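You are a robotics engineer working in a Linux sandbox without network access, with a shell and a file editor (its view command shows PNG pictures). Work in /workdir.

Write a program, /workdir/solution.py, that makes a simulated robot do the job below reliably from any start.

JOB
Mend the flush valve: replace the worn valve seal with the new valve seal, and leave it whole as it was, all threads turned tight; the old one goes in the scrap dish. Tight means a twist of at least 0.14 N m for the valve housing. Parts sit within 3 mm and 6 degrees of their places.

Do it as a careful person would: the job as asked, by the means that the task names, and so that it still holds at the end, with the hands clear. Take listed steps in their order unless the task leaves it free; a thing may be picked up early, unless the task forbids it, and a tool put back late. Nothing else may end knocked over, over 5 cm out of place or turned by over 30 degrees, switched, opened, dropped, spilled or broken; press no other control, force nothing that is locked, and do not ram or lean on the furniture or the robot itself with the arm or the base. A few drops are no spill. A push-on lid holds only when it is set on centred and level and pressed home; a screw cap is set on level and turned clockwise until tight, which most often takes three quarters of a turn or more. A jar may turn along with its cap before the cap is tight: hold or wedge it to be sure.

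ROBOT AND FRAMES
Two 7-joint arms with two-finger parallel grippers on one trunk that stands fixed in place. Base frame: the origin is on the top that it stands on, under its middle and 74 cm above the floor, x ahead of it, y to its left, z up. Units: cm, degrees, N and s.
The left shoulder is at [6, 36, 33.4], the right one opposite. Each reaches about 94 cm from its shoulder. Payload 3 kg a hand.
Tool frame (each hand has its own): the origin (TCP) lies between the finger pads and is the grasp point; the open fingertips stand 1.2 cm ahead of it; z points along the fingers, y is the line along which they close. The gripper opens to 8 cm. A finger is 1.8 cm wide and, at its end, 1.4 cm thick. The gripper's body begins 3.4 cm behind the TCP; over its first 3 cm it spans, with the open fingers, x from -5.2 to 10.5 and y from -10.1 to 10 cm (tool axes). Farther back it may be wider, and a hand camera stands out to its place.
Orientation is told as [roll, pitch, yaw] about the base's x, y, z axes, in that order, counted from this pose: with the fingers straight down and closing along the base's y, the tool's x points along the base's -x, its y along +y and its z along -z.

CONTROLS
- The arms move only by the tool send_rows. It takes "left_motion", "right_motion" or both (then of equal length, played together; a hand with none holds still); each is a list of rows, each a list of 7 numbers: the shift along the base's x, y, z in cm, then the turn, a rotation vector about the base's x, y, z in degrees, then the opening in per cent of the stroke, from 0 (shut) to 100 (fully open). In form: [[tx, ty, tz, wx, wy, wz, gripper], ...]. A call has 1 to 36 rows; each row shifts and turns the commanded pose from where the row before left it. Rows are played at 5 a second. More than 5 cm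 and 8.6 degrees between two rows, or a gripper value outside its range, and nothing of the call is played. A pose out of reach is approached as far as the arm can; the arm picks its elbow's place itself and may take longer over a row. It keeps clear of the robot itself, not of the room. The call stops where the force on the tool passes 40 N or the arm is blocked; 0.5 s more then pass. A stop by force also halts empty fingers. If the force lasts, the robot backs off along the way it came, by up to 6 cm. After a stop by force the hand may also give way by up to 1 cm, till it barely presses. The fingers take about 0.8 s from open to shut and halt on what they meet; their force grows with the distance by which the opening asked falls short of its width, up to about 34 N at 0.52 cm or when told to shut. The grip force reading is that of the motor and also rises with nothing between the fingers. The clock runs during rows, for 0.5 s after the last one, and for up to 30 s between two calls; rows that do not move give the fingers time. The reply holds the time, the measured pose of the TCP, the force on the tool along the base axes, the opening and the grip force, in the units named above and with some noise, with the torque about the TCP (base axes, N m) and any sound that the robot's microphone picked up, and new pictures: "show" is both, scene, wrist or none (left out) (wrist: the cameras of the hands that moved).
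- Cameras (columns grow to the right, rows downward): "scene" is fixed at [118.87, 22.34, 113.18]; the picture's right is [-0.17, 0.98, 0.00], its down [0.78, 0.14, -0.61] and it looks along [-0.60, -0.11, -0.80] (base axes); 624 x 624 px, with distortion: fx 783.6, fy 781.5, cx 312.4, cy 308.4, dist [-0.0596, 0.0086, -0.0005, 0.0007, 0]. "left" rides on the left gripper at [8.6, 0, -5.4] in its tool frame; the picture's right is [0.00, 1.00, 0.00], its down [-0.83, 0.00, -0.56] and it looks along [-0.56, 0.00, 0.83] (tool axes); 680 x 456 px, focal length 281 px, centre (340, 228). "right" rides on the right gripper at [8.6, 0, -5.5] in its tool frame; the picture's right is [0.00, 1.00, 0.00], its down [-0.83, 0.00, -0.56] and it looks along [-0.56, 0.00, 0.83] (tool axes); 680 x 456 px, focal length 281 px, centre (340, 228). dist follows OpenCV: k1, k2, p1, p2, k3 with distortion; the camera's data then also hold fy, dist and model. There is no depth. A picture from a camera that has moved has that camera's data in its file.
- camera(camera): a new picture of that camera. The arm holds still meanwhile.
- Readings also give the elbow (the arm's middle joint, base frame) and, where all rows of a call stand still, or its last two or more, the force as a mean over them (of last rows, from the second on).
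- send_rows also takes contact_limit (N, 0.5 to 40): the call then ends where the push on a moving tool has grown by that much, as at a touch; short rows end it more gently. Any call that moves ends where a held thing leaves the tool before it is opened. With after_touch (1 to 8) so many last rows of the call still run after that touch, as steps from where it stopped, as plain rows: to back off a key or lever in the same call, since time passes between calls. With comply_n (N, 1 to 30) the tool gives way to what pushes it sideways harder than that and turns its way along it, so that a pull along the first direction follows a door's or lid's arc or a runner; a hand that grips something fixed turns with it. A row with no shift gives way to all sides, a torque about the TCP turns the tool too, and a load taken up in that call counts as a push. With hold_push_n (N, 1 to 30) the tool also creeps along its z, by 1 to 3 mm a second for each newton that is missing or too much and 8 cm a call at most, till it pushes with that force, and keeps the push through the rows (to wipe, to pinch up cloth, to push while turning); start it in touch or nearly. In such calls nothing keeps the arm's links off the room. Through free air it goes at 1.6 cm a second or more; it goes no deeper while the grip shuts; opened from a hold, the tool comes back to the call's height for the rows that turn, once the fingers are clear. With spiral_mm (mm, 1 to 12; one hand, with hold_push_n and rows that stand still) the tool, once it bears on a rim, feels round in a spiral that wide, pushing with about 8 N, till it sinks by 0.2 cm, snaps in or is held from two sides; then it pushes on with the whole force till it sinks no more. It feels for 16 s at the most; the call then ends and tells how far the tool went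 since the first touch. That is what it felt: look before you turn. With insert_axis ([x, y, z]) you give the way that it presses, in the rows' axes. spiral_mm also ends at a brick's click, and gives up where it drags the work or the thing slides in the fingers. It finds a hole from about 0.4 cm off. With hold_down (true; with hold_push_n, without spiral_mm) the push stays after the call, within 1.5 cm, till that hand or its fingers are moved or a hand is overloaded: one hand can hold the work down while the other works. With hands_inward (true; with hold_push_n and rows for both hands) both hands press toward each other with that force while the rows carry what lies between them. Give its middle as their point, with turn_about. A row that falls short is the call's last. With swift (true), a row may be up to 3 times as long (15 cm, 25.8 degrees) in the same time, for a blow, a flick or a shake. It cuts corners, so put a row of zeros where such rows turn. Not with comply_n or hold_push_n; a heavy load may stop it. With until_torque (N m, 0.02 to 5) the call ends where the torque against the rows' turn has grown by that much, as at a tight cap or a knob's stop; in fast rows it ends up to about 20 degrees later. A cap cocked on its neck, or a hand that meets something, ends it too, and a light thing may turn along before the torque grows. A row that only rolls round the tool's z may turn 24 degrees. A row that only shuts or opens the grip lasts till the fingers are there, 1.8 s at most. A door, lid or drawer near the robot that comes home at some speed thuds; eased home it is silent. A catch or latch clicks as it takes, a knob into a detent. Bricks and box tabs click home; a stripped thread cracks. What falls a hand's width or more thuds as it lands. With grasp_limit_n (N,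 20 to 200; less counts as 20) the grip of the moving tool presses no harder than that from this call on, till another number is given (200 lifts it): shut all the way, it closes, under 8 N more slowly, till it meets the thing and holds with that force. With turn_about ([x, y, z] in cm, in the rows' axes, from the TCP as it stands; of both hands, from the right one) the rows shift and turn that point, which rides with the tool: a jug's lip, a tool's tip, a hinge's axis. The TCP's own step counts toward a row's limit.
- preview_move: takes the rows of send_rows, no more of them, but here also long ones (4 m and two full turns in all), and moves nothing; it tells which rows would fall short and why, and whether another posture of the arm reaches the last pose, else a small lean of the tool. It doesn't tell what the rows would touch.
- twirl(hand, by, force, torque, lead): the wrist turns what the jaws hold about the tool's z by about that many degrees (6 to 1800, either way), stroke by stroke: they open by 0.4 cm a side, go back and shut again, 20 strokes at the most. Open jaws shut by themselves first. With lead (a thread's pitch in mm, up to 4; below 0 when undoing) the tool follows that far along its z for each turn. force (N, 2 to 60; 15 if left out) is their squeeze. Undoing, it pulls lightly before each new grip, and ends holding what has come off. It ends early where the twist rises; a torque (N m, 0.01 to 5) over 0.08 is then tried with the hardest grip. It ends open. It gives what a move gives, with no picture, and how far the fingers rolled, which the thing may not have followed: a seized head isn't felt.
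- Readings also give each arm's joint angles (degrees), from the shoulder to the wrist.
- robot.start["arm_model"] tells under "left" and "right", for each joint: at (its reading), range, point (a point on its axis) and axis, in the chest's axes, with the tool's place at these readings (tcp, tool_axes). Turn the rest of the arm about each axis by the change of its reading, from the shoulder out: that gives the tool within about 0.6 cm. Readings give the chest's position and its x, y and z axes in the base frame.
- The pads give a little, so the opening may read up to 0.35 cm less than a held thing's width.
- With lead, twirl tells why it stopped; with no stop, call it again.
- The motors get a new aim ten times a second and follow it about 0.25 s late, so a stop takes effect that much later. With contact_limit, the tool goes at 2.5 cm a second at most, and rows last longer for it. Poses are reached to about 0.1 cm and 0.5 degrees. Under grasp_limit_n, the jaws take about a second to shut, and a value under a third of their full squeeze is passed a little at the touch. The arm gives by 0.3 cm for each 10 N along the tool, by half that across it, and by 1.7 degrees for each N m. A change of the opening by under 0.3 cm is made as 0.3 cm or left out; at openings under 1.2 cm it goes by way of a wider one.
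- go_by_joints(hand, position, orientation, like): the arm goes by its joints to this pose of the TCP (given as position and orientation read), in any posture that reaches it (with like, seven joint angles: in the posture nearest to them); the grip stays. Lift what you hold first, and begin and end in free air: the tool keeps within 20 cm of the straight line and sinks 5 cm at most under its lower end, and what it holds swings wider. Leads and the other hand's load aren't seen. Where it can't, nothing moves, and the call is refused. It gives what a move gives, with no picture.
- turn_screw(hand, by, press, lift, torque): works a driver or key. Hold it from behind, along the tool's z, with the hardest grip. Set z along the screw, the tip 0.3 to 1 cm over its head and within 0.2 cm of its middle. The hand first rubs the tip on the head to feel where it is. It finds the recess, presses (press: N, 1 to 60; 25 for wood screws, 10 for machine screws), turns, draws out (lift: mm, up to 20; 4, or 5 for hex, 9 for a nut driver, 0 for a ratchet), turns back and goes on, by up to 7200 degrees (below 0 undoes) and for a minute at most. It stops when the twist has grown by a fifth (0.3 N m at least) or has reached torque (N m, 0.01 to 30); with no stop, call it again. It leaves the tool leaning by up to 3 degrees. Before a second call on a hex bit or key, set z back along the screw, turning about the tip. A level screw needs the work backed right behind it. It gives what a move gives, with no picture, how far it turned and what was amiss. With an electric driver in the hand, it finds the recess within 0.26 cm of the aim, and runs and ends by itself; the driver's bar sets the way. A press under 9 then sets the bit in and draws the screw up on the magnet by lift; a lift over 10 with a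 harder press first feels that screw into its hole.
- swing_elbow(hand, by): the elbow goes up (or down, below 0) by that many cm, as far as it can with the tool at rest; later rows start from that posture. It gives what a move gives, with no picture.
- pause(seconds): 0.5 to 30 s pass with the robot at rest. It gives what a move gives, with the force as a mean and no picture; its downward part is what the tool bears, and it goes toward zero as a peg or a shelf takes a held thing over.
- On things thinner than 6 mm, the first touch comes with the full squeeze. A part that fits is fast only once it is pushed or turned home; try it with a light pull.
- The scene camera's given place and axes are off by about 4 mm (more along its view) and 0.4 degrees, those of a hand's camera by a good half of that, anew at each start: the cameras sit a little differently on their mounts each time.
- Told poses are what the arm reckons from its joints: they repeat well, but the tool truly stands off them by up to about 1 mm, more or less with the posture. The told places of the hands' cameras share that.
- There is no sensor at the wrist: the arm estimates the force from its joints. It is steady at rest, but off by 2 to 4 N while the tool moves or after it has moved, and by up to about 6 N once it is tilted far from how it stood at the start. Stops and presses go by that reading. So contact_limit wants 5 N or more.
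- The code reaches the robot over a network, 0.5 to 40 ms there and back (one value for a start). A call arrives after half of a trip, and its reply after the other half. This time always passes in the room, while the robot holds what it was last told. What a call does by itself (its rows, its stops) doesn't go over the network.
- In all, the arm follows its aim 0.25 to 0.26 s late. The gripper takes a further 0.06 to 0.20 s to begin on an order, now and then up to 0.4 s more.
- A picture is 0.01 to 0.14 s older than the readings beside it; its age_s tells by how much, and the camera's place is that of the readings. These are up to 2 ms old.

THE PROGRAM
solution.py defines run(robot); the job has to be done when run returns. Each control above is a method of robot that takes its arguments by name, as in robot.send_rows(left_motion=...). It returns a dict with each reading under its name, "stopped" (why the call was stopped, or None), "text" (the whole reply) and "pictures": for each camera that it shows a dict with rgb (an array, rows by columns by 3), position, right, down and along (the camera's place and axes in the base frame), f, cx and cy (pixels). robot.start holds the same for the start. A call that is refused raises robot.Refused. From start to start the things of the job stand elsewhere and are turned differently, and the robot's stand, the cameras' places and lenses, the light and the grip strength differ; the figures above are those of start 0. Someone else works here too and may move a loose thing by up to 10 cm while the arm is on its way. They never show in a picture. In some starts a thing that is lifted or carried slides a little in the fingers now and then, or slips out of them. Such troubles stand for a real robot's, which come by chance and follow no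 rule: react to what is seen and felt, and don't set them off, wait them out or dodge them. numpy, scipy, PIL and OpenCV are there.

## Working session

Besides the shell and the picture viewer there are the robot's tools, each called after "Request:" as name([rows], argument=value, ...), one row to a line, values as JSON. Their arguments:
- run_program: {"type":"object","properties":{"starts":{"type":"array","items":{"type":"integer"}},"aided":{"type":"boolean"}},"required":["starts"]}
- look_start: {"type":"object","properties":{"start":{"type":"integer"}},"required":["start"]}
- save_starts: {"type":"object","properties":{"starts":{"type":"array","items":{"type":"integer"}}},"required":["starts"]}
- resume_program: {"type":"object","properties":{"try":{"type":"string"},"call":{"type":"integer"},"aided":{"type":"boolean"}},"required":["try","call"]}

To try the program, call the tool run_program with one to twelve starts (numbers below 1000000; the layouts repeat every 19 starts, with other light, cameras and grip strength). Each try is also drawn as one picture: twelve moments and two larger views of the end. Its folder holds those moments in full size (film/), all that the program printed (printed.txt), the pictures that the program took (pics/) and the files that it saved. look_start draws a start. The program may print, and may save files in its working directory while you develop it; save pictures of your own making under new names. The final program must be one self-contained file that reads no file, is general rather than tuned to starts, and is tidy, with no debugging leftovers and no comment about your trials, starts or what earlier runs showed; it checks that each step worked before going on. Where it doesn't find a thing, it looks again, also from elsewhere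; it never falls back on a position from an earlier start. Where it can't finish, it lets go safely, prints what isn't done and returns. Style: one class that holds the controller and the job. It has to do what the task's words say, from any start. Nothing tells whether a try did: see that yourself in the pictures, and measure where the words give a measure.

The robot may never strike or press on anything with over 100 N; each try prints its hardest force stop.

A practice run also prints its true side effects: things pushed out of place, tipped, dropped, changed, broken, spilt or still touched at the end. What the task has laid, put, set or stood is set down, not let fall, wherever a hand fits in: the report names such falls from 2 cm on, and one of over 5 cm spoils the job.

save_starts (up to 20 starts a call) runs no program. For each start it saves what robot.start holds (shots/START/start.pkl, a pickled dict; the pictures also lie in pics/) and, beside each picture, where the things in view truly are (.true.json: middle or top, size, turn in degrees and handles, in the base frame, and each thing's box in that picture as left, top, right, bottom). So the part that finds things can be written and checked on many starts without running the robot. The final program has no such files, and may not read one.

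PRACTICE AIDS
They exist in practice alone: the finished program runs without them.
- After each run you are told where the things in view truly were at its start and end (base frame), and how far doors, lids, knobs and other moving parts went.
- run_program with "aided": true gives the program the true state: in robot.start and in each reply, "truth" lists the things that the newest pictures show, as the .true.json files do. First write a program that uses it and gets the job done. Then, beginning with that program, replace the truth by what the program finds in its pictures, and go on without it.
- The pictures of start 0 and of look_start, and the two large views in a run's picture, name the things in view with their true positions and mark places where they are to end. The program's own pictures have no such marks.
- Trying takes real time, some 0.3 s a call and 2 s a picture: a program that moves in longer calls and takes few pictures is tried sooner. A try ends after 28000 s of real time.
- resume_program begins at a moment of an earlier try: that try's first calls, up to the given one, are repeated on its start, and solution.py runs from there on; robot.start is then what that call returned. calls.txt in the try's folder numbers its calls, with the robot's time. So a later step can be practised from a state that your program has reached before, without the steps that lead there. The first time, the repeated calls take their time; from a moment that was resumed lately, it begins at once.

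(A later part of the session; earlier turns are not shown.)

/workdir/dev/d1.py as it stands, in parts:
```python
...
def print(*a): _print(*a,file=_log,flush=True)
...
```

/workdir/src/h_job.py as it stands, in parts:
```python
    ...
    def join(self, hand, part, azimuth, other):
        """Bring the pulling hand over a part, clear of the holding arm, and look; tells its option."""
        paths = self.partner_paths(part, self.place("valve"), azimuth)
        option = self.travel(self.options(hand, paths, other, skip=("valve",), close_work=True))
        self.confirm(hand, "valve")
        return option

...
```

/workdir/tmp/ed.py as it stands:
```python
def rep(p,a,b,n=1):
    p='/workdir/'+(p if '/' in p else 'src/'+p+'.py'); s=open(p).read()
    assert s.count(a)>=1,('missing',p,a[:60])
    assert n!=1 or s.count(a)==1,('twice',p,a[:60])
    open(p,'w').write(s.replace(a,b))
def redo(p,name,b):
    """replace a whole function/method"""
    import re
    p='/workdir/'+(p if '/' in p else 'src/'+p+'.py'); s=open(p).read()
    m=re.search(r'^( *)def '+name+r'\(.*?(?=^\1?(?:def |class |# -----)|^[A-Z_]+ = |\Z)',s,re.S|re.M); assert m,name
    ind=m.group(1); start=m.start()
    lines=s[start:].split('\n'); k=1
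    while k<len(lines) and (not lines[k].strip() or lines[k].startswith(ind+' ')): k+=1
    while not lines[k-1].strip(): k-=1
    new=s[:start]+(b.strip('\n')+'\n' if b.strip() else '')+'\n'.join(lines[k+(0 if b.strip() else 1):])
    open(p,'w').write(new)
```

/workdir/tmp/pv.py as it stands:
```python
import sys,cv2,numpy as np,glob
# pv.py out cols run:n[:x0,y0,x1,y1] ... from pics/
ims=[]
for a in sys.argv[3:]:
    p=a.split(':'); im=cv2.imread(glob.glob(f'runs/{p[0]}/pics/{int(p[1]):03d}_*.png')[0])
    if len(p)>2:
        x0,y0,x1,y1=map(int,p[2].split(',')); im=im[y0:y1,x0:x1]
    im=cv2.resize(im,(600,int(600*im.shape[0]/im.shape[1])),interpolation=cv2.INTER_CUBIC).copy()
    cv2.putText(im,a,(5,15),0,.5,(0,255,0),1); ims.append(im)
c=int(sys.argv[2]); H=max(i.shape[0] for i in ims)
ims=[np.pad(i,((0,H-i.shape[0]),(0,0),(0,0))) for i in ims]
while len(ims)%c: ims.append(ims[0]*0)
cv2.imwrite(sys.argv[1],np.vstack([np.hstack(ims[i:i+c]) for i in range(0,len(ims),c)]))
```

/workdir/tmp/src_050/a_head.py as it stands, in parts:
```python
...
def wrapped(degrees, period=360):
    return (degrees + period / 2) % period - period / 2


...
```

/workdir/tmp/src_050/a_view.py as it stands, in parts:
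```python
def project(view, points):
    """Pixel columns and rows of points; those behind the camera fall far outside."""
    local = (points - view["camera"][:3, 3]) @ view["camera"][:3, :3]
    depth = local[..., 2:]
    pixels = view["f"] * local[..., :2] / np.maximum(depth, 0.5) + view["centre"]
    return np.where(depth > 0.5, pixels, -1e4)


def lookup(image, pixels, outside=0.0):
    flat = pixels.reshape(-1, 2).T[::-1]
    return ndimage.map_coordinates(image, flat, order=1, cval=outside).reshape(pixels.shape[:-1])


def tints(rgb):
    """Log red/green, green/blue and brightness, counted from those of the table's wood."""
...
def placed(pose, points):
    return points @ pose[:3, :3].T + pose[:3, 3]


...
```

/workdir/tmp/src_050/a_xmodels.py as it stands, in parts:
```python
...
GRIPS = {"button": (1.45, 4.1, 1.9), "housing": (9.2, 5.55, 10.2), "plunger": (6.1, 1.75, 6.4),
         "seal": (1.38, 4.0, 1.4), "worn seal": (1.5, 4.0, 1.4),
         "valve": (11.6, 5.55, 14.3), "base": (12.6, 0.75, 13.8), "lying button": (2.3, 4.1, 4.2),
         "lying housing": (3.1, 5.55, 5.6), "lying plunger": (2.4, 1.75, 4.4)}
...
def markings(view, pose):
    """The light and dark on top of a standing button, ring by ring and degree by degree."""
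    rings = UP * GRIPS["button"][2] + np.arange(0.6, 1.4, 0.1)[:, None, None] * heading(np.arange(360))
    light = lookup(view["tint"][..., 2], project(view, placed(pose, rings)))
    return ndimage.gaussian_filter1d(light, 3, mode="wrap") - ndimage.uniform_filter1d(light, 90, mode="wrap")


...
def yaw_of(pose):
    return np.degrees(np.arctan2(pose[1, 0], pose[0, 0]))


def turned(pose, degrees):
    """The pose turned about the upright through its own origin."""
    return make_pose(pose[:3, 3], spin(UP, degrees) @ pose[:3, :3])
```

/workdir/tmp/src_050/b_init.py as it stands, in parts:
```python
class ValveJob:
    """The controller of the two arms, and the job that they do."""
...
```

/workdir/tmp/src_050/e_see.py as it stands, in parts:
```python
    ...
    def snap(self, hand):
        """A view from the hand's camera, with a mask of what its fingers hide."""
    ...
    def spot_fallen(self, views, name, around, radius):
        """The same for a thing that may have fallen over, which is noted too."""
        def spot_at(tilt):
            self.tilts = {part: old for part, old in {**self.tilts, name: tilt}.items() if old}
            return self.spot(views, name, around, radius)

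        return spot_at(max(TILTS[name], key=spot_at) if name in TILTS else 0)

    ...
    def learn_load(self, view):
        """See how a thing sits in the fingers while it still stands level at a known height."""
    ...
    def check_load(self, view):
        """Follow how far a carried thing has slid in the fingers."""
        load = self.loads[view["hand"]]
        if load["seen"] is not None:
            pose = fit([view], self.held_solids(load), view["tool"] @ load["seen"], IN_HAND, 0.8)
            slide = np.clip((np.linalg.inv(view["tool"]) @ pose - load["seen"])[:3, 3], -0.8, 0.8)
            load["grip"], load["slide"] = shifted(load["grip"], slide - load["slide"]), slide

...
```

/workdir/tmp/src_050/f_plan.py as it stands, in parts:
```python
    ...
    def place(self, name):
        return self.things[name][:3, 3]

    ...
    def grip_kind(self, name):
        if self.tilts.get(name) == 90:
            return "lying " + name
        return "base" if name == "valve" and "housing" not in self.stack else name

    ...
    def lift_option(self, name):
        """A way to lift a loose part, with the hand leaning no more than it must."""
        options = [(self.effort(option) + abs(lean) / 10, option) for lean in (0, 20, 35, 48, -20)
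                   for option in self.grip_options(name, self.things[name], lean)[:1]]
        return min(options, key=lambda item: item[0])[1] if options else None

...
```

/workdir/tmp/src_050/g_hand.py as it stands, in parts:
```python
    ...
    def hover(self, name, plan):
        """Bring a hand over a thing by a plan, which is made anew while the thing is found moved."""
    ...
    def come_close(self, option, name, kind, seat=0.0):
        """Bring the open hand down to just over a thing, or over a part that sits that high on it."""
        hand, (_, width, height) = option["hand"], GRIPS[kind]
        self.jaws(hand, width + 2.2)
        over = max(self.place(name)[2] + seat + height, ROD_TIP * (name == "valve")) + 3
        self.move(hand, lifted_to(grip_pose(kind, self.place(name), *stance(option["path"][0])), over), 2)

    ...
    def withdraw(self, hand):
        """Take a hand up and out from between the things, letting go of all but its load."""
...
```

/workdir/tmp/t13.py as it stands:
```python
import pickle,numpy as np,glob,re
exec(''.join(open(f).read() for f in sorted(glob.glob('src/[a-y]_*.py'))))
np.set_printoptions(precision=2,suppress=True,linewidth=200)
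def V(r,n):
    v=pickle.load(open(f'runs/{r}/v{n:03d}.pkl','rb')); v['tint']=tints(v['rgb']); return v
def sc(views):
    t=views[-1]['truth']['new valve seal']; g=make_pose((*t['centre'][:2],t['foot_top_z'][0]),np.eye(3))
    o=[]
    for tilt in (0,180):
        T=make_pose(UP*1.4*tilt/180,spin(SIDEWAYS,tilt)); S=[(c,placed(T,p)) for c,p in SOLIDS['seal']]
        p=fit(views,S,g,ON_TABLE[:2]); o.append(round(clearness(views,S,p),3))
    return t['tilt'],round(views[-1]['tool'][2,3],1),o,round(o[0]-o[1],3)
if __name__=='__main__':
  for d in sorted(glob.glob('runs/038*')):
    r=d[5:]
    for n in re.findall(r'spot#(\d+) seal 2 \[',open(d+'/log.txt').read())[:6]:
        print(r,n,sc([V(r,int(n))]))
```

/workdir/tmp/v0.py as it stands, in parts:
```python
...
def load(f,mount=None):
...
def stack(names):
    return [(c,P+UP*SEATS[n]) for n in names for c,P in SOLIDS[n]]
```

View /workdir/tmp/o.png

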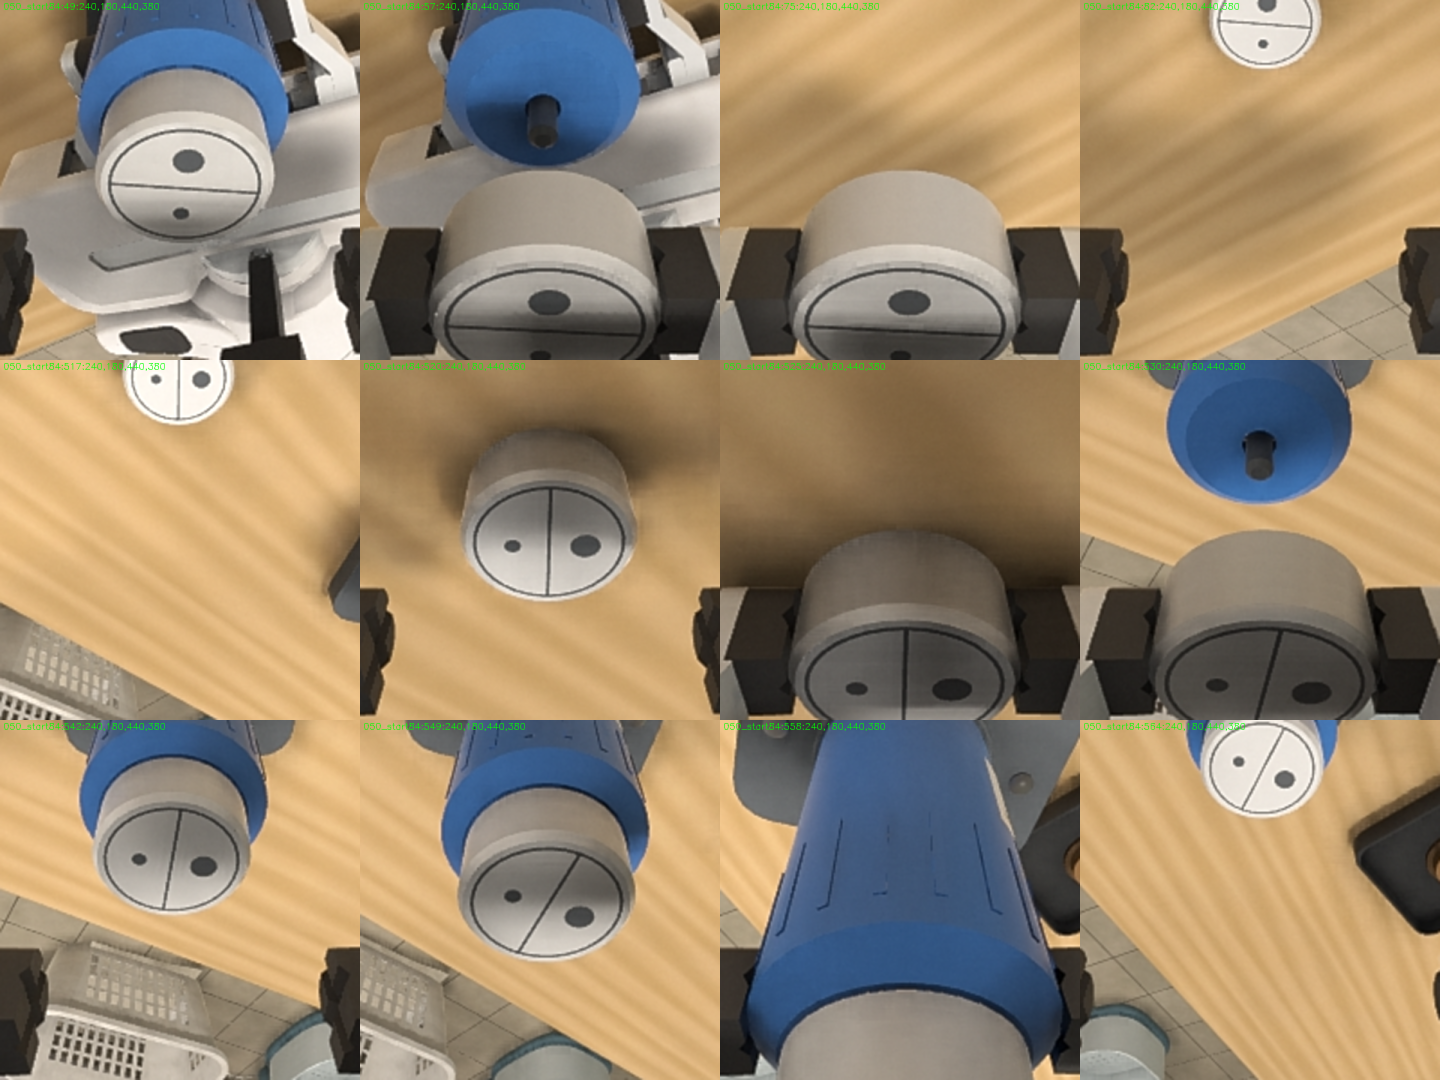

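```bash
cd /workdir; cat > tmp/seq.py <<'E'
import glob,json,numpy as np,sys
for f in sorted(glob.glob(f'runs/{sys.argv[1]}/pics/*.json')):
    d=json.load(open(f)); 
    k=[x for x in d if 'pos' in x][0]
    r=np.array(d['right']); print(f.split('/')[-1][:-9].rstrip('_r'),*np.round(d[k]).astype(int),'/',round(np.degrees(np.arctan2(r[1],r[0]))),end=' | ')
print()
E
for s in 86 87 76; do python3 tmp/seq.py 050_start$s; echo; done; cat runs/050_start86/pics/008_right.json 2>/dev/null | head -c 600
```

```text
000 47 35 41 / 90 | 000 43 -14 35 / 90 | 000_s 119 16 110 / 96 | 008 22 -12 55 / 150 | 012 55 -9 53 / 180 | 015 51 -46 53 / 165 | 021 22 12 55 / 30 | 025 55 9 53 / 0 | 028 51 46 53 / 15 | 035 50 -9 31 / 30 | 040 39 15 28 / 10 | 049 39 14 23 / 10 | 058 39 14 24 / 10 | 059 39 14 24 / 10 | 061 39 14 24 / 10 | 071 54 10 19 / 62 | 078 54 10 19 / 62 | 085 37 -1 33 / 150 | 088 37 -1 22 / 150 | 099 42 -3 17 / -170 | 108 49 3 17 / -114 | 119 49 2 17 / -114 | 130 49 3 17 / -114 | 139 49 2 17 / -114 | 148 49 2 17 / -114 | 158 49 2 17 / -114 | 168 49 3 17 / -114 | 177 49 3 17 / -114 | 181 37 -1 17 / 150 | 184 37 -1 19 / 150 | 189 66 7 27 / -161 | 195 66 7 27 / -162 | 198 45 -2 30 / -153 | 202 45 -2 22 / -153 | 207 45 -2 16 / -153 | 212 62 8 24 / -105 | 218 62 8 24 / -105 | 227 32 -9 31 / -30 | 233 39 5 32 / 130 | 237 39 5 27 / 130 | 290 33 -15 22 / 118 | 295 33 -14 23 / 118 | 302 42 -9 19 / -60 | 305 42 -9 10 / -60 | 314 42 -9 19 / -60 | 324 42 -9 20 / -60 | 327 42 -9 19 / -60 | 330 42 -9 10 / -60 | 343 47 26 19 / 90 | 344 47 26 19 / 90 | 350 47 26 20 / 90 | 360 20 -15 19 / -135 | 363 20 -15 10 / -135 | 368 20 -15 7 / -135 | 378 34 11 25 / 56 | 385 34 12 22 / 56 | 403 34 11 20 / 56 | 406 34 11 24 / 56 | 407 34 11 24 / 56 | 412 35 13 30 / 42 | 421 46 13 23 / 75 | 424 46 13 15 / 75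 | 430 46 13 11 / 75 | 434 39 15 29 / 12 | 446 39 15 16 / 12 | 450 39 15 24 / 12 | 451 39 15 24 / 12 | 454 63 24 26 / 0 | 457 63 23 19 / -1 | 462 63 24 15 / -1 | 466 49 6 33 / -93 | 477 50 6 24 / -93 | 478 50 6 24 / -93 | 487 41 -2 33 / 180 | 490 41 -2 22 / -180 | 505 41 -2 18 / -180 | 514 41 -2 17 / -180 | 522 41 -2 17 / 180 | 531 41 -2 17 / 180 | 540 41 -2 17 / -180 | 548 41 -2 17 / 180 | 557 41 -2 17 / -180 | 566 48 2 17 / -121 | 574 49 3 17 / -114 | 578 68 0 19 / -135 | 581 68 0 10 / -135 | 587 68 0 7 / -135 | 591 38 -2 25 / 160 | 603 38 -2 24 / 160 | 604 38 -2 24 / 160 | 

000 59 14 30 / 90 | 000 37 -31 38 / 90 | 000_s 115 -77 94 / 42 | 008 22 -12 55 / 150 | 012 55 -9 53 / 180 | 015 51 -46 53 / 165 | 021 21 10 55 / 60 | 025 52 3 53 / 120 | 028 51 38 53 / 165 | 035 61 0 30 / 150 | 040 51 -23 28 / 170 | 049 51 -23 23 / 170 | 057 51 -23 24 / 170 | 058 51 -23 24 / 170 | 060 51 -23 24 / 170 | 070 58 -5 19 / -175 | 077 58 -6 19 / -175 | 081 53 -23 33 / 180 | 084 53 -23 22 / 180 | 096 58 -21 17 / -140 | 105 61 -14 17 / -84 | 115 61 -14 17 / -84 | 124 61 -14 17 / -84 | 133 61 -14 17 / -84 | 142 61 -14 17 / -84 | 151 61 -14 17 / -84 | 160 61 -14 17 / -84 | 169 61 -13 17 / -84 | 173 53 -23 17 / -180 | 176 53 -23 19 / -180 | 181 50 -58 27 / 130 | 187 50 -58 27 / 130 | 191 49 -22 30 / 155 | 194 49 -22 22 / 155 | 199 49 -22 16 / 155 | 204 61 8 24 / 165 | 210 61 8 24 / 165 | 217 65 -27 31 / 45 | 225 54 -16 32 / -135 | 228 54 -16 27 / -135 | 271 43 18 22 / 21 | 272 43 18 22 / 21 | 277 43 17 24 / 21 | 283 43 -44 19 / 165 | 286 43 -44 10 / 165 | 291 43 -44 7 / 165 | 295 53 -23 25 / -174 | 303 53 -23 22 / -174 | 318 53 -23 20 / -174 | 322 53 -23 24 / -174 | 323 53 -23 24 / -174 | 326 49 -22 30 / 155 | 338 59 24 23 / 30 | 341 59 24 15 / 30 | 346 59 24 12 / 30 | 350 54 -6 30 / -10 | 362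 54 -6 16 / -10 | 366 54 -6 24 / -10 | 367 54 -6 24 / -10 | 373 50 -57 27 / 120 | 377 50 -57 19 / 120 | 381 50 -65 27 / 135 | 384 50 -65 19 / 135 | 389 50 -65 15 / 135 | 393 47 -21 33 / 141 | 404 47 -21 24 / 141 | 405 47 -21 24 / 141 | 408 50 -22 33 / 165 | 411 50 -22 22 / 165 | 425 50 -22 17 / 165 | 433 50 -22 17 / 164 | 441 50 -22 17 / 165 | 450 50 -22 17 / 165 | 458 50 -22 17 / 165 | 468 50 -22 17 / 165 | 477 50 -22 17 / 165 | 485 58 -21 17 / -139 | 493 59 -19 17 / -129 | 498 63 -3 19 / -135 | 501 63 -3 10 / -135 | 506 63 -3 7 / -135 | 510 56 -22 25 / -154 | 522 57 -22 24 / -154 | 523 57 -22 24 / -154 | 

000 35 36 39 / 90 | 000 44 -11 36 / 90 | 000_s 104 18 70 / 96 | 008 22 -12 55 / 150 | 012 55 -9 53 / 180 | 015 51 -46 53 / 165 | 021 22 11 55 / 30 | 025 55 9 53 / 0 | 028 51 46 53 / 15 | 035 50 -6 31 / 30 | 040 40 18 28 / 10 | 049 40 17 23 / 10 | 057 40 17 24 / 10 | 058 40 17 24 / 10 | 060 40 17 24 / 10 | 070 56 12 19 / 41 | 077 56 12 19 / 41 | 084 46 1 33 / -150 | 087 46 1 22 / -150 | 099 49 6 17 / -110 | 108 48 14 17 / -54 | 118 48 14 17 / -54 | 127 48 14 17 / -54 | 136 48 14 17 / -54 | 145 48 14 18 / -54 | 156 48 14 17 / -54 | 165 48 14 17 / -54 | 174 48 14 18 / -54 | 178 46 1 17 / -150 | 180 46 1 19 / -150 | 185 58 -9 27 / -153 | 191 58 -9 27 / -153 | 194 49 5 30 / -117 | 198 49 5 22 / -117 | 203 49 5 16 / -117 | 208 67 8 24 / -150 | 214 67 8 24 / -150 | 223 33 -6 31 / -30 | 226 41 7 32 / 150 | 229 40 7 27 / 150 | 276 52 23 22 / 138 | 277 52 23 22 / 138 | 283 52 24 24 / 138 | 288 13 -3 22 / 15 | 291 12 -3 13 / 15 | 296 13 -3 10 / 15 | 301 34 -5 21 / 15 | 307 34 -5 21 / 15 | 315 30 -17 19 / 135 | 318 30 -17 10 / 135 | 323 30 -17 7 / 136 | 327 40 0 25 / 169 | 331 47 14 25 / -108 | 338 47 13 22 / -108 | 354 47 14 19 / -108 | 357 47 14 25 / -108 | 358 47 14 25 / -108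 | 364 38 19 34 / 26 | 367 37 19 27 / 26 | 374 37 19 34 / 27 | 377 38 19 27 / 27 | 385 36 -10 34 / 75 | 392 35 -10 34 / 75 | 395 33 -3 30 / 30 | 404 57 21 23 / 45 | 407 57 21 15 / 45 | 413 57 21 11 / 45 | 417 31 -5 29 / 45 | 427 31 -4 16 / 45 | 430 31 -4 24 / 45 | 431 31 -4 24 / 45 | 435 45 -1 27 / 90 | 438 45 -1 19 / 90 | 443 45 -1 15 / 90 | 447 30 -6 32 / 61 | 458 30 -6 24 / 61 | 459 30 -6 24 / 61 | 462 33 -3 33 / 30 | 465 33 -3 22 / 30 | 478 33 -3 17 / 30 | 487 33 -3 17 / 30 | 495 33 -3 17 / 30 | 503 33 -3 17 / 30 | 512 33 -3 17 / 30 | 520 33 -3 17 / 30 | 528 33 -3 17 / 30 | 538 29 -10 17 / 88 | 546 29 -11 17 / 96 | 550 53 4 19 / 105 | 553 53 4 10 / 104 | 558 53 4 7 / 105 | 562 29 -12 25 / 101 | 576 29 -12 24 / 101 | 577 29 -12 24 / 101 | 580 31 -12 31 / 102 | 583 31 -12 25 / 102 | 592 35 11 31 / 72 | 598 35 11 31 / 72 | 

{"position": [22.03, -11.51, 55.29], "right": [-0.8664, 0.4993, -0.0037], "down": [0.4993, 0.8664, 0.0067], "along": [0.0065, 0.0039, -1.0], "f": 281.3, "cx": 340.0, "cy": 228.0, "age_s": 0.103}
```

```bash
cd /workdir; R=050_start86; python3 tmp/pv.py tmp/o.png 3 $R:237 $R:290 $R:295 $R:302 $R:305 $R:314 $R:324 $R:327 $R:330; python3 -c "
import cv2; im=cv2.imread('/workdir/tmp/o.png'); cv2.imwrite('/workdir/tmp/o.png',cv2.resize(im,None,fx=.8,fy=.8,interpolation=cv2.INTER_AREA))"; awk '{printf "%s %s %s;", $1,$2,substr($4,1,4)}' runs/$R/calls.txt | tr ';' '\n' | sed -n 205,305p | tr '\n' ';'
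```

```text
205 345.2 send;206 346.4 send;207 348.2 send;208 349.6 send;209 351.3 send;210 352.9 send;211 355.8 send;212 357.0 send;213 359.9 send;214 361.3 send;215 362.8 send;216 365.4 send;217 367.4 send;218 369.0 send;219 374.0 send;220 375.5 send;221 377.1 send;222 378.4 send;223 380.8 send;224 381.9 send;225 383.3 send;226 384.8 send;227 387.6 send;228 388.9 send;229 396.7 send;230 397.6 send;231 399.0 send;232 400.1 send;233 401.3 send;234 403.6 send;235 406.0 send;236 407.4 send;237 408.5 go_b;238 409.4 go_b;239 410.4 go_b;240 411.4 go_b;241 412.6 go_b;242 413.6 go_b;243 415.0 go_b;244 416.0 go_b;245 417.2 go_b;246 419.0 go_b;247 421.1 go_b;248 422.1 send;249 422.1 prev;250 427.5 send;251 427.5 prev;252 427.5 came;253 429.3 send;254 431.1 send;255 432.2 send;256 434.2 send;257 434.2 came;258 439.9 send;259 439.9 prev;260 447.9 send;261 448.6 send;262 448.7 prev;263 448.7 came;264 450.1 send;265 451.9 send;266 451.9 came;267 453.1 send;268 454.4 send;269 455.8 send;270 457.6 send;271 458.5 send;272 461.8 send;273 465.8 send;274 465.8 prev;275 465.9 came;276 467.6 send;277 469.2 send;278 471.3 send;279 472.4 send;280 473.6 send;281 474.7 send;282 476.1 send;283 478.0 send;284 478.1 came;285 480.3 send;286 480.3 prev;287 480.4 came;288 481.6 send;289 483.3 send;290 483.4 came;291 484.6 send;292 486.1 send;293 487.5 send;294 489.2 send;295 491.2 send;296 494.1 send;297 496.3 go_b;298 498.5 go_b;299 500.6 go_b;300 503.7 send;301 503.8 prev;302 503.8 came;303 503.9 came;304 505.6 send;305 507.2 send;
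```

View /workdir/tmp/o.png

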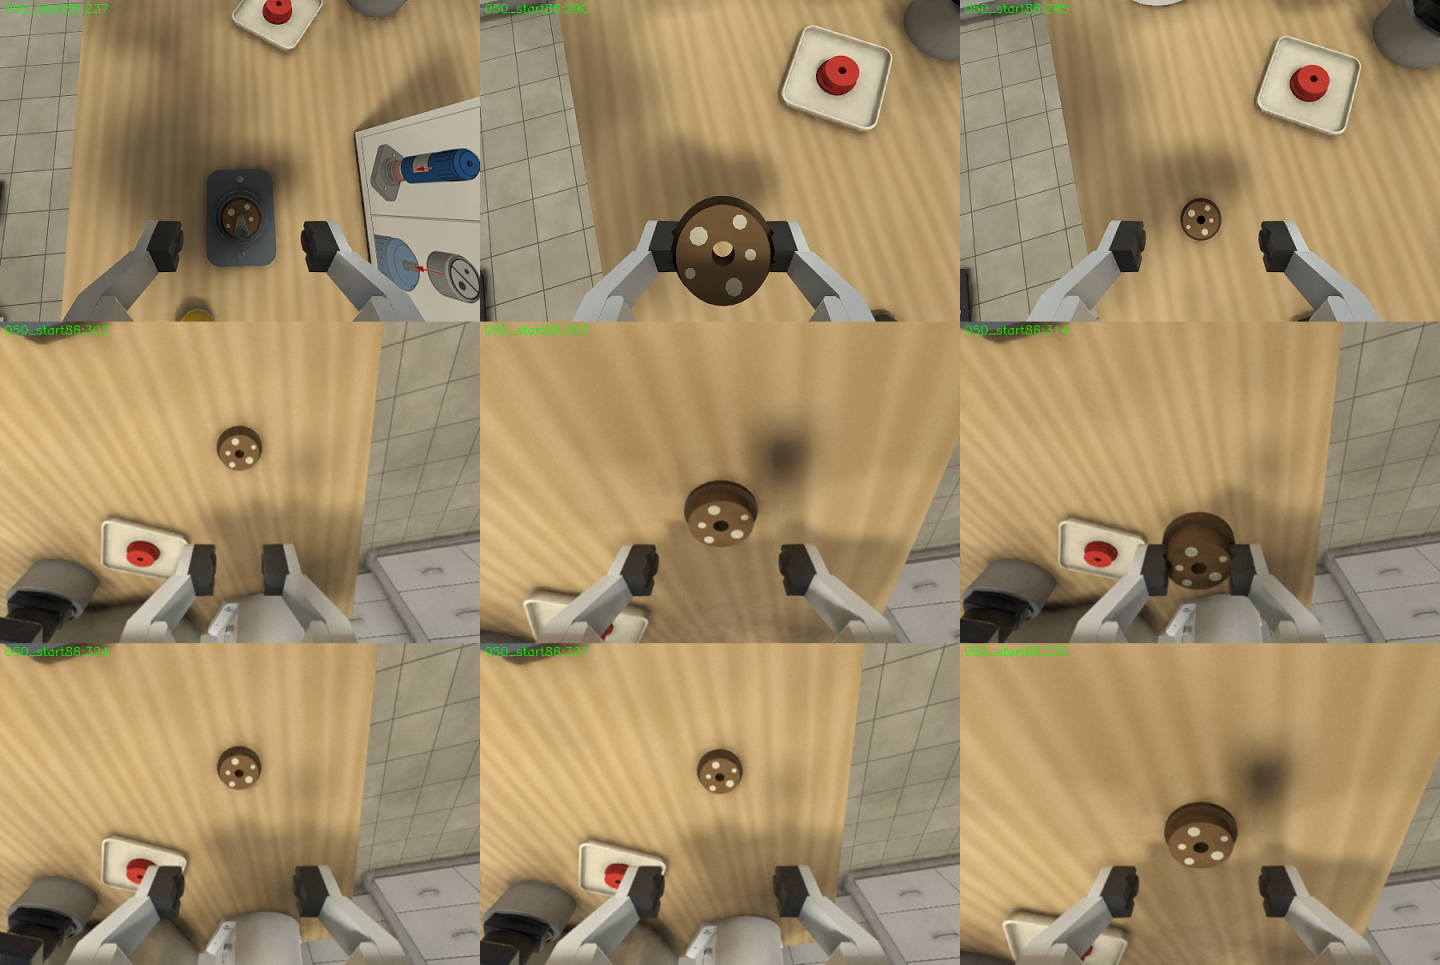

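```bash
cd /workdir; grep -n -B8 -A3 "passed its limit" runs/049_start65/log.txt | cut -c1-230; echo; for f in runs/049*/log.txt runs/038*/log.txt; do grep -B1 "learn#.* seal" $f | grep "^   \." | sed 's/.* p\[/p[/' | cut -c1-110; done
```

```text
241-   .247 404s l 2  p[23.54, -15.08, 13.69] o[-0.1, 0.1, -59.8] f[2.4, 0.2, 0.4] tz0.3 w6.04 
242-   .248 406s l 6  p[23.43, -14.85, 4.91] o[0.0, -0.2, -60.1] f[2.4, -0.1, 1.2] tz0.17 w6.04 
243-  spot#249 seal 2 [ 23.43 -14.75   0.4 ] 0.0 err [-0.17  0.15  0.  ] yaw 40.0 tilt 0
244-   .250 408s l 3  p[23.45, -14.68, 3.9] o[0.0, -0.1, -60.1] f[1.5, -0.3, 0.5] tz0.24 w6.04 
245-   .251 409s l 5 {'contact_limit': 8} p[23.43, -14.78, 2.39] o[0.0, -0.1, -60.1] f[1.3, 0.1, -0.6] tz0.18 w6.04 
246-   .252 410s l 4 {'contact_limit': 7} p[23.42, -14.76, 1.86] o[0.4, 0.2, -59.6] f[2.2, -1.1, 1.5] tz0.08 w6.04 
247-   .253 412s l 2  p[23.41, -14.77, 1.86] o[0.4, 0.2, -59.6] f[2.2, -1.1, 1.6] tz0.07 w3.74 
248-  learn#254 seal [ 23.26 -14.61   0.4 ] up [-0. -0.] err [-0.24  0.19 -0.  ] yaw 0 48.0 tilt 0
249:   .255 412s l 7  p[23.41, -14.76, 1.93] o[0.2, 0.2, -59.6] f[1.2, -0.8, 0.6] tz0.11 w3.15 stopped in row 2 (left hand): the force on the tool passed its limit at 40 N (the readings are from after the stop); the commanded pose
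250:Setback: the left hand was stopped on its way: stopped in row 2 (left hand): the force on the tool passed its limit at 40 N (the readings are from after the stop); the commanded pose is now the measured one
251-   .256 416s l 14  p[23.4, -14.72, 20.5] o[0.2, 0.3, -59.5] f[1.4, 0.6, -1.1] tz0.15 w3.06 
252-   .257 421s l 9  p[42.18, -21.03, 13.42] o[0.4, 0.2, -29.7] f[1.2, -1.0, 0.4] tz0.18 w3.06 
253-  check#259 seal [ 41.97 -20.97  11.96] up [ 0. -0.] err [-0.23  0.03  0.06] yaw 30 78.0 tilt 0

p[20.08, 40.44, 1.9] o[0.2, 47.8, -15.1] f[-0.9, -1.2, 4.0] tz0.16 w3.65 
p[19.62, 40.6, 1.9] o[0.1, 47.8, -15.2] f[-0.3, -0.8, 3.1] tz0.09 w3.69 
p[19.42, 4.68, 1.41] o[0.3, -0.3, -44.9] f[-0.7, -0.6, 0.4] tz-0.02 w3.76 
p[19.77, -1.54, 1.38] o[0.4, -0.1, 134.9] f[-0.9, -0.9, 0.6] tz-0.05 w3.76 
p[19.71, -1.46, 1.37] o[-0.1, 0.3, 134.9] f[-0.5, -0.4, 1.6] tz-0.18 w3.72 
p[23.41, -14.77, 1.86] o[0.4, 0.2, -59.6] f[2.2, -1.1, 1.6] tz0.07 w3.74 
p[42.08, -21.04, 1.39] o[0.2, 0.3, -44.9] f[1.0, -1.3, 1.6] tz0.1 w3.7 
p[42.29, -21.31, 1.35] o[0.2, 0.3, -44.9] f[2.6, -0.5, 2.0] tz0.06 w3.69 
p[41.95, -21.43, 1.33] o[-0.1, -0.1, 45.5] f[2.3, -1.5, 0.1] tz0.11 w3.7 
p[40.52, -3.04, 1.41] o[0.3, 0.3, 119.9] f[2.5, 0.0, 3.0] tz0.01 w3.87 
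p[14.55, -10.89, 1.91] o[0.0, 35.1, -45.0] f[-0.9, 0.9, 1.6] tz-0.03 w3.74 
p[14.06, -10.41, 1.91] o[0.0, 35.1, -45.0] f[1.1, 1.8, -2.0] tz0.04 w3.72 
p[74.95, 31.58, 1.41] o[0.3, -0.1, 44.5] f[0.9, -0.5, 0.0] tz0.02 w3.82 
p[20.13, 40.35, 1.92] o[0.2, 47.6, -30.1] f[-1.1, 1.7, 4.7] tz-0.12 w3.7 
p[64.48, -36.06, 1.41] o[0.0, 0.1, -14.7] f[-0.5, 0.2, 1.6] tz-0.1 w3.67 
p[14.44, -10.81, 1.89] o[0.1, 34.7, -60.2] f[-1.1, 0.6, 4.4] tz-0.24 w3.53 
p[74.97, 19.53, 1.37] o[0.1, -0.3, 30.1] f[0.2, -0.7, 1.1] tz-0.2 w3.56 
p[14.32, -9.23, 1.89] o[0.1, 20.1, -89.9] f[0.1, 0.2, 6.3] tz0.12 w3.78 
p[37.44, -10.37, 1.35] o[0.0, 0.0, 134.6] f[-0.8, 0.6, 1.0] tz0.13 w3.67 
p[20.1, -15.53, 1.72] o[0.4, 0.0, -105.0] f[1.2, -0.3, 0.2] tz0.17 w3.67 
p[57.04, 2.78, 1.39] o[0.1, -0.1, 90.1] f[0.7, 0.3, 4.7] tz0.12 w3.71 
p[17.65, -13.01, 1.87] o[0.0, 19.8, -14.7] f[1.1, 2.2, 4.0] tz0.16 w3.74 
p[37.53, -25.4, 1.42] o[0.1, 0.2, -15.0] f[0.8, 0.2, -0.1] tz0.03 w3.6 
p[40.31, -17.73, 1.42] o[-0.2, -0.1, -60.0] f[-0.1, 1.0, 1.3] tz0.05 w3.74 
p[16.86, -14.35, 1.74] o[0.3, -0.1, -179.8] f[1.9, 0.8, -0.1] tz0.04 w3.8 
p[43.94, -32.67, 1.74] o[0.4, 0.1, 29.8] f[-0.1, -0.7, 0.1] tz0.04 w3.67 
p[13.7, -9.21, 1.74] o[0.2, -0.1, 150.0] f[1.4, 1.5, 1.0] tz0.11 w3.65 
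p[39.54, -35.21, 1.72] o[0.2, -0.4, -0.1] f[-0.5, 1.8, 0.7] tz0.36 w3.61 
p[60.07, -33.12, 1.37] o[0.0, -0.2, 30.4] f[-0.6, 1.6, 1.3] tz0.21 w3.47 
p[25.14, -12.82, 1.8] o[-0.2, 0.1, -105.2] f[-0.5, 0.3, -0.6] tz-0.22 w3.7 
```

```bash
cd /workdir; python3 - <<'E'
import sys; sys.path.insert(0,'tmp')
from ed import *
redo('e_see','examine','''
    def button_turn(self, view, pose):
        """How far its markings show the button to be turned from a pose, if they show at all."""
        seen = markings(view, pose)
        agreement = [(np.roll(self.markings, turn, 1) * seen).sum() for turn in range(360)]
        return np.argmax(agreement) if max(agreement) > 0.35 * (self.markings ** 2).sum() else None

    def examine(self, part):
        """See from close by how a part rests that has fallen, and how the button is turned."""
        option = self.hover(part, lambda: self.lift_option(part))
        self.come_close(option, part, self.grip_kind(part))
        view = self.snap(option["hand"])
        self.spot_fallen([view], part, self.place(part), 3)
        if part == "button" and part not in self.tilts:
            turn = self.button_turn(view, self.things[part])
            if turn is None:
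                self.tilts[part] = 180
            else:
                self.things[part] = turned(self.things[part], turn)
        self.withdraw(option["hand"])
''')
E
head -20 tmp/t18.py
cat > tmp/t23.py <<'E'
exec(open('tmp/t18.py').read().split("if __name__=='__main__':\n  for d in sorted(glob.glob('runs/03[")[0])
j=ValveJob.__new__(ValveJob); j.tilts={}
for d in sorted(glob.glob('runs/049*')+glob.glob('runs/038*')+glob.glob('runs/033*')):
    ref=None; out=[]
    for f in sorted(glob.glob(d+'/v*.pkl')):
        v=pickle.load(open(f,'rb')); l=v['loads'][v['hand']]
        if not l or l['name']!='button' or l['seen'] is None: continue
        v['tint']=tints(v['rgb']); j.loads=v['loads']; t=v['truth'].get('flush button')
        if ref is None:
            p=v['tool']@l['grip']; j.markings=markings(v,p); ref=t['yaw']-yaw_of(p); continue
        j.check_load(v); p=v['tool']@l['grip']; seen=markings(v,p)
        a=[(np.roll(j.markings,k,1)*seen).sum() for k in range(360)]; k=wrapped(np.argmax(a))
        out.append(f"{f[-7:-4]}: turn {k:.0f} true {wrapped(t['yaw']-yaw_of(p)-ref):.1f} q{max(a)/(j.markings**2).sum():.2f}")
    print(d[5:],' | '.join(out))
E
python3 tmp/t23.py
```

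```text
exec(open('tmp/t13.py').read().split("def sc(")[0])
import json,os
def P(r,n):
    f=glob.glob(f'runs/{r}/pics/{n:03d}_*.png')[0]; rgb=cv2.imread(f)[:,:,::-1].copy(); d=json.load(open(f[:-3]+'json'))
    return dict(camera=make_pose(d['position'],np.transpose([d[k] for k in('right','down','along')])),f=d['f'],centre=np.array([d['cx'],d['cy']]),rgb=rgb,tint=tints(rgb),hidden=np.zeros(rgb.shape[:2],np.uint8))
def ring(v,p):
    pts=p+UP*1.4+np.array([1.55,1.7])[:,None,None]*heading(np.arange(0,360,10)); px=project(v,pts)
    T=np.stack([lookup(v['tint'][...,k],px) for k in range(3)],-1).reshape(-1,3); return np.median(T,0),np.median(lookup(likeness(v,'brown'),px))
if __name__=='__main__':
  for d in sorted(glob.glob('runs/03[238]*')):
    r=d[5:]
    if not os.path.exists(d+'/log.txt'): continue
    for n in re.findall(r'spot#(\d+) worn seal',open(d+'/log.txt').read())[:1]:
        v=V(r,int(n)); t=v['truth']['worn valve seal']; p=np.array([*t['centre'][:2],0.4])
        print(r,n,*ring(v,p),round(float(search([v],SOLIDS['worn seal'],make_pose(p,np.eye(3)),2)[1]),2))
  for r,ns,p in (('048_start71',(270,274,277,289,292,295),(21.8,3.5,.4)),('048_start62',(331,335,338,341),(18.2,-20.1,.4))):
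    for n in ns:
        v=P(r,n); p=np.array(p); print(r,n,*ring(v,p),round(float(search([v],SOLIDS['worn seal'],make_pose(p,np.eye(3)),2)[1]),2))Traceback (most recent call last):
  File "/workdir/tmp/t23.py", line 7, in <module>
    if not l or l['name']!='button' or l['seen'] is None: continue
                                       ~^^^^^^^^
KeyError: 'seen'
```

```bash
cd /workdir; sed -i "s/+glob.glob('runs\/033\*')//; s/l\['seen'\] is None/l.get('seen') is None/" tmp/t23.py; python3 tmp/t23.py
```

```text
038_start24 501: turn -1 true -0.7 q0.85
038_start37 455: turn 5 true -0.0 q0.73
038_start38 448: turn -3 true 0.0 q0.75
038_start39 483: turn -4 true 0.1 q0.82
038_start41 524: turn -176 true 0.7 q0.40
038_start42 
038_start44 431: turn 1 true 0.7 q0.98
038_start45 447: turn 0 true 0.2 q0.82
038_start48 425: turn 0 true -0.9 q1.04
038_start51 
038_start54 472: turn -4 true -2.4 q0.63
038_start55 428: turn 0 true -0.7 q0.74
049_start62 091: turn 0 true 0.0 q1.00 | 101: turn -1 true -0.0 q0.96 | 633: turn 0 true -0.7 q0.94
049_start65 050: turn 0 true 0.0 q0.99 | 548: turn 0 true 0.1 q0.74
049_start75 070: turn 0 true 0.0 q1.00 | 077: turn 0 true -0.8 q1.02 | 501: turn 0 true -1.0 q1.07
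```

```bash
cd /workdir; sed -n '/^def lookup/,/^$/p;/^def tints/,/^$/p;/^def placed/,/^$/p' src/a_view.py; cat > tmp/t24.py <<'E'
exec(open('tmp/t18.py').read().split("if __name__=='__main__':\n  for d in sorted(glob.glob('runs/03[")[0])
j=ValveJob.__new__(ValveJob); j.tilts={}
def face(view,pose):
    steps=np.linspace(-2,2,101)
    pts=np.stack(np.meshgrid(steps,steps,[GRIPS["button"][2]]),-1)[:,:,0]
    return lookup(view["tint"][...,2],project(view,placed(pose,pts))).astype(np.float32)
D=[]
for d in sorted(glob.glob('runs/049*')+glob.glob('runs/038*')+glob.glob('runs/04[1-7]*')):
    ref=None
    for f in sorted(glob.glob(d+'/v*.pkl')):
        v=pickle.load(open(f,'rb')); l=v['loads'][v['hand']]
        if not l or l['name']!='button': continue
        v['tint']=tints(v['rgb']); j.loads=v['loads']; t=v['truth'].get('flush button')
        if not t: continue
        if l.get('seen') is None: j.learn_load(v)
        else: j.check_load(v)
        p=v['tool']@l['grip']
        D.append((d[5:],f[-7:-4],face(v,p),wrapped(t['yaw']-yaw_of(p)),t.get('tilt')))
pickle.dump(D,open('tmp/faces.pkl','wb'))
ims=[]
for r,n,F,y,tl in D:
    im=np.clip(np.exp(F-np.percentile(F,90))*220,0,255).astype(np.uint8); im=cv2.cvtColor(cv2.resize(im,(130,130)),cv2.COLOR_GRAY2BGR)
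    cv2.putText(im,r[-2:]+' '+n,(0,10),0,.4,(0,255,0),1); ims.append(im)
while len(ims)%11: ims.append(ims[0]*0)
cv2.imwrite('tmp/o.png',np.vstack([np.hstack(ims[i:i+11]) for i in range(0,len(ims),11)])); print(len(D))
E
python3 tmp/t24.py
```

```text
def lookup(image, pixels, outside=0.0):
    flat = pixels.reshape(-1, 2).T[::-1]
    return ndimage.map_coordinates(image, flat, order=1, cval=outside).reshape(pixels.shape[:-1])

def tints(rgb):
    """Log red/green, green/blue and brightness, counted from those of the table's wood."""
    logs = np.log(cv2.GaussianBlur(rgb.astype(np.float32), (0, 0), 0.7) + 6)
    tint = logs @ np.array([[1, 0, 0.5], [-1, 1, 0.3], [0, -1, 0.2]], np.float32)
    sample = tint[::2, ::2].reshape(-1, 3)
    counts, reds, yellows = np.histogram2d(sample[:, 0], sample[:, 1], 40, [(0, 0.4), (0.1, 0.5)])
    counts = ndimage.gaussian_filter(counts, 1.5) * np.exp(15 * yellows[:-1])
    red, yellow = np.unravel_index(counts.argmax(), counts.shape)
    wood = np.abs(sample[:, :2] - (reds[red], yellows[yellow])).max(1) < 0.05
    return tint - np.median(sample[wood] if wood.any() else sample, axis=0)

def placed(pose, points):
    return points @ pose[:3, :3].T + pose[:3, 3]

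65
```

View /workdir/tmp/o.png

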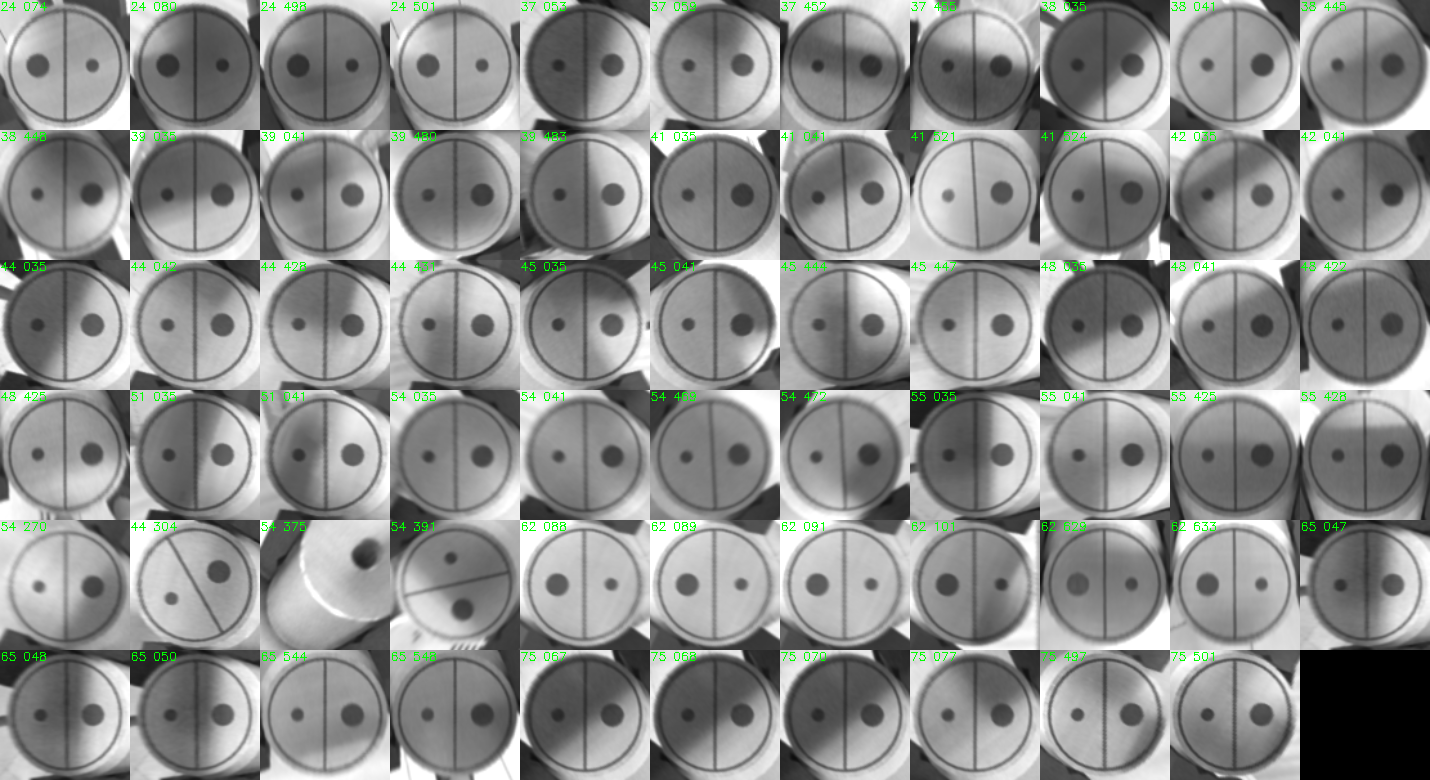

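```bash
cd /workdir; cat > tmp/t25.py <<'E'
import pickle,numpy as np,cv2,itertools
D=pickle.load(open('tmp/faces.pkl','rb'))
wr=lambda d:(d+180)%360-180
def mk(F,k):
    b=cv2.morphologyEx(F,cv2.MORPH_BLACKHAT,cv2.getStructuringElement(cv2.MORPH_ELLIPSE,(k,k)))
    y,x=np.mgrid[-50:51,-50:51]; return b*(np.hypot(x,y)<RR)
def turn(ref,seen):
    a=[cv2.matchTemplate(seen,cv2.warpAffine(ref,cv2.getRotationMatrix2D((50,50),-t,1),(101,101))[4:-4,4:-4],cv2.TM_CCOEFF_NORMED).max() for t in range(360)]
    k=int(np.argmax(a)); return wr(k),a[k],max(np.roll(a,-k)[60:300])
for k,RR in ((21,37),(23,37),(25,37)):
  E=[];Q=[];S=[]
  for r,g in itertools.groupby(D,key=lambda d:d[0]):
    g=list(g)
    for a,b in itertools.combinations(g,2):
        if (b[4] or 0)>5 or (a[4] or 0)>5: print('tilted',r,a[1],b[1],np.round(turn(mk(a[2],k),mk(b[2],k)),2)); continue
        t,q,s=turn(mk(a[2],k),mk(b[2],k)); E.append(wr(t-(b[3]-a[3]))); Q.append(q); S.append(q-s)
        if abs(E[-1])>2: print(' ',r,a[1],b[1],t,round(b[3]-a[3],1),round(q,2))
  print(k,RR,len(E),'max err',np.abs(E).max().round(1),'sd',np.std(E).round(2),'minq',min(Q).__round__(2),'min lead',min(S).__round__(2))
E
python3 tmp/t25.py
```

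```text
tilted 046_start54 375 391 [99.    0.19  0.11]
21 37 102 max err 1.6 sd 0.54 minq 0.9 min lead 0.25
tilted 046_start54 375 391 [100.     0.2    0.12]
23 37 102 max err 1.6 sd 0.56 minq 0.9 min lead 0.26
tilted 046_start54 375 391 [100.     0.21   0.13]
25 37 102 max err 1.2 sd 0.53 minq 0.87 min lead 0.23
```

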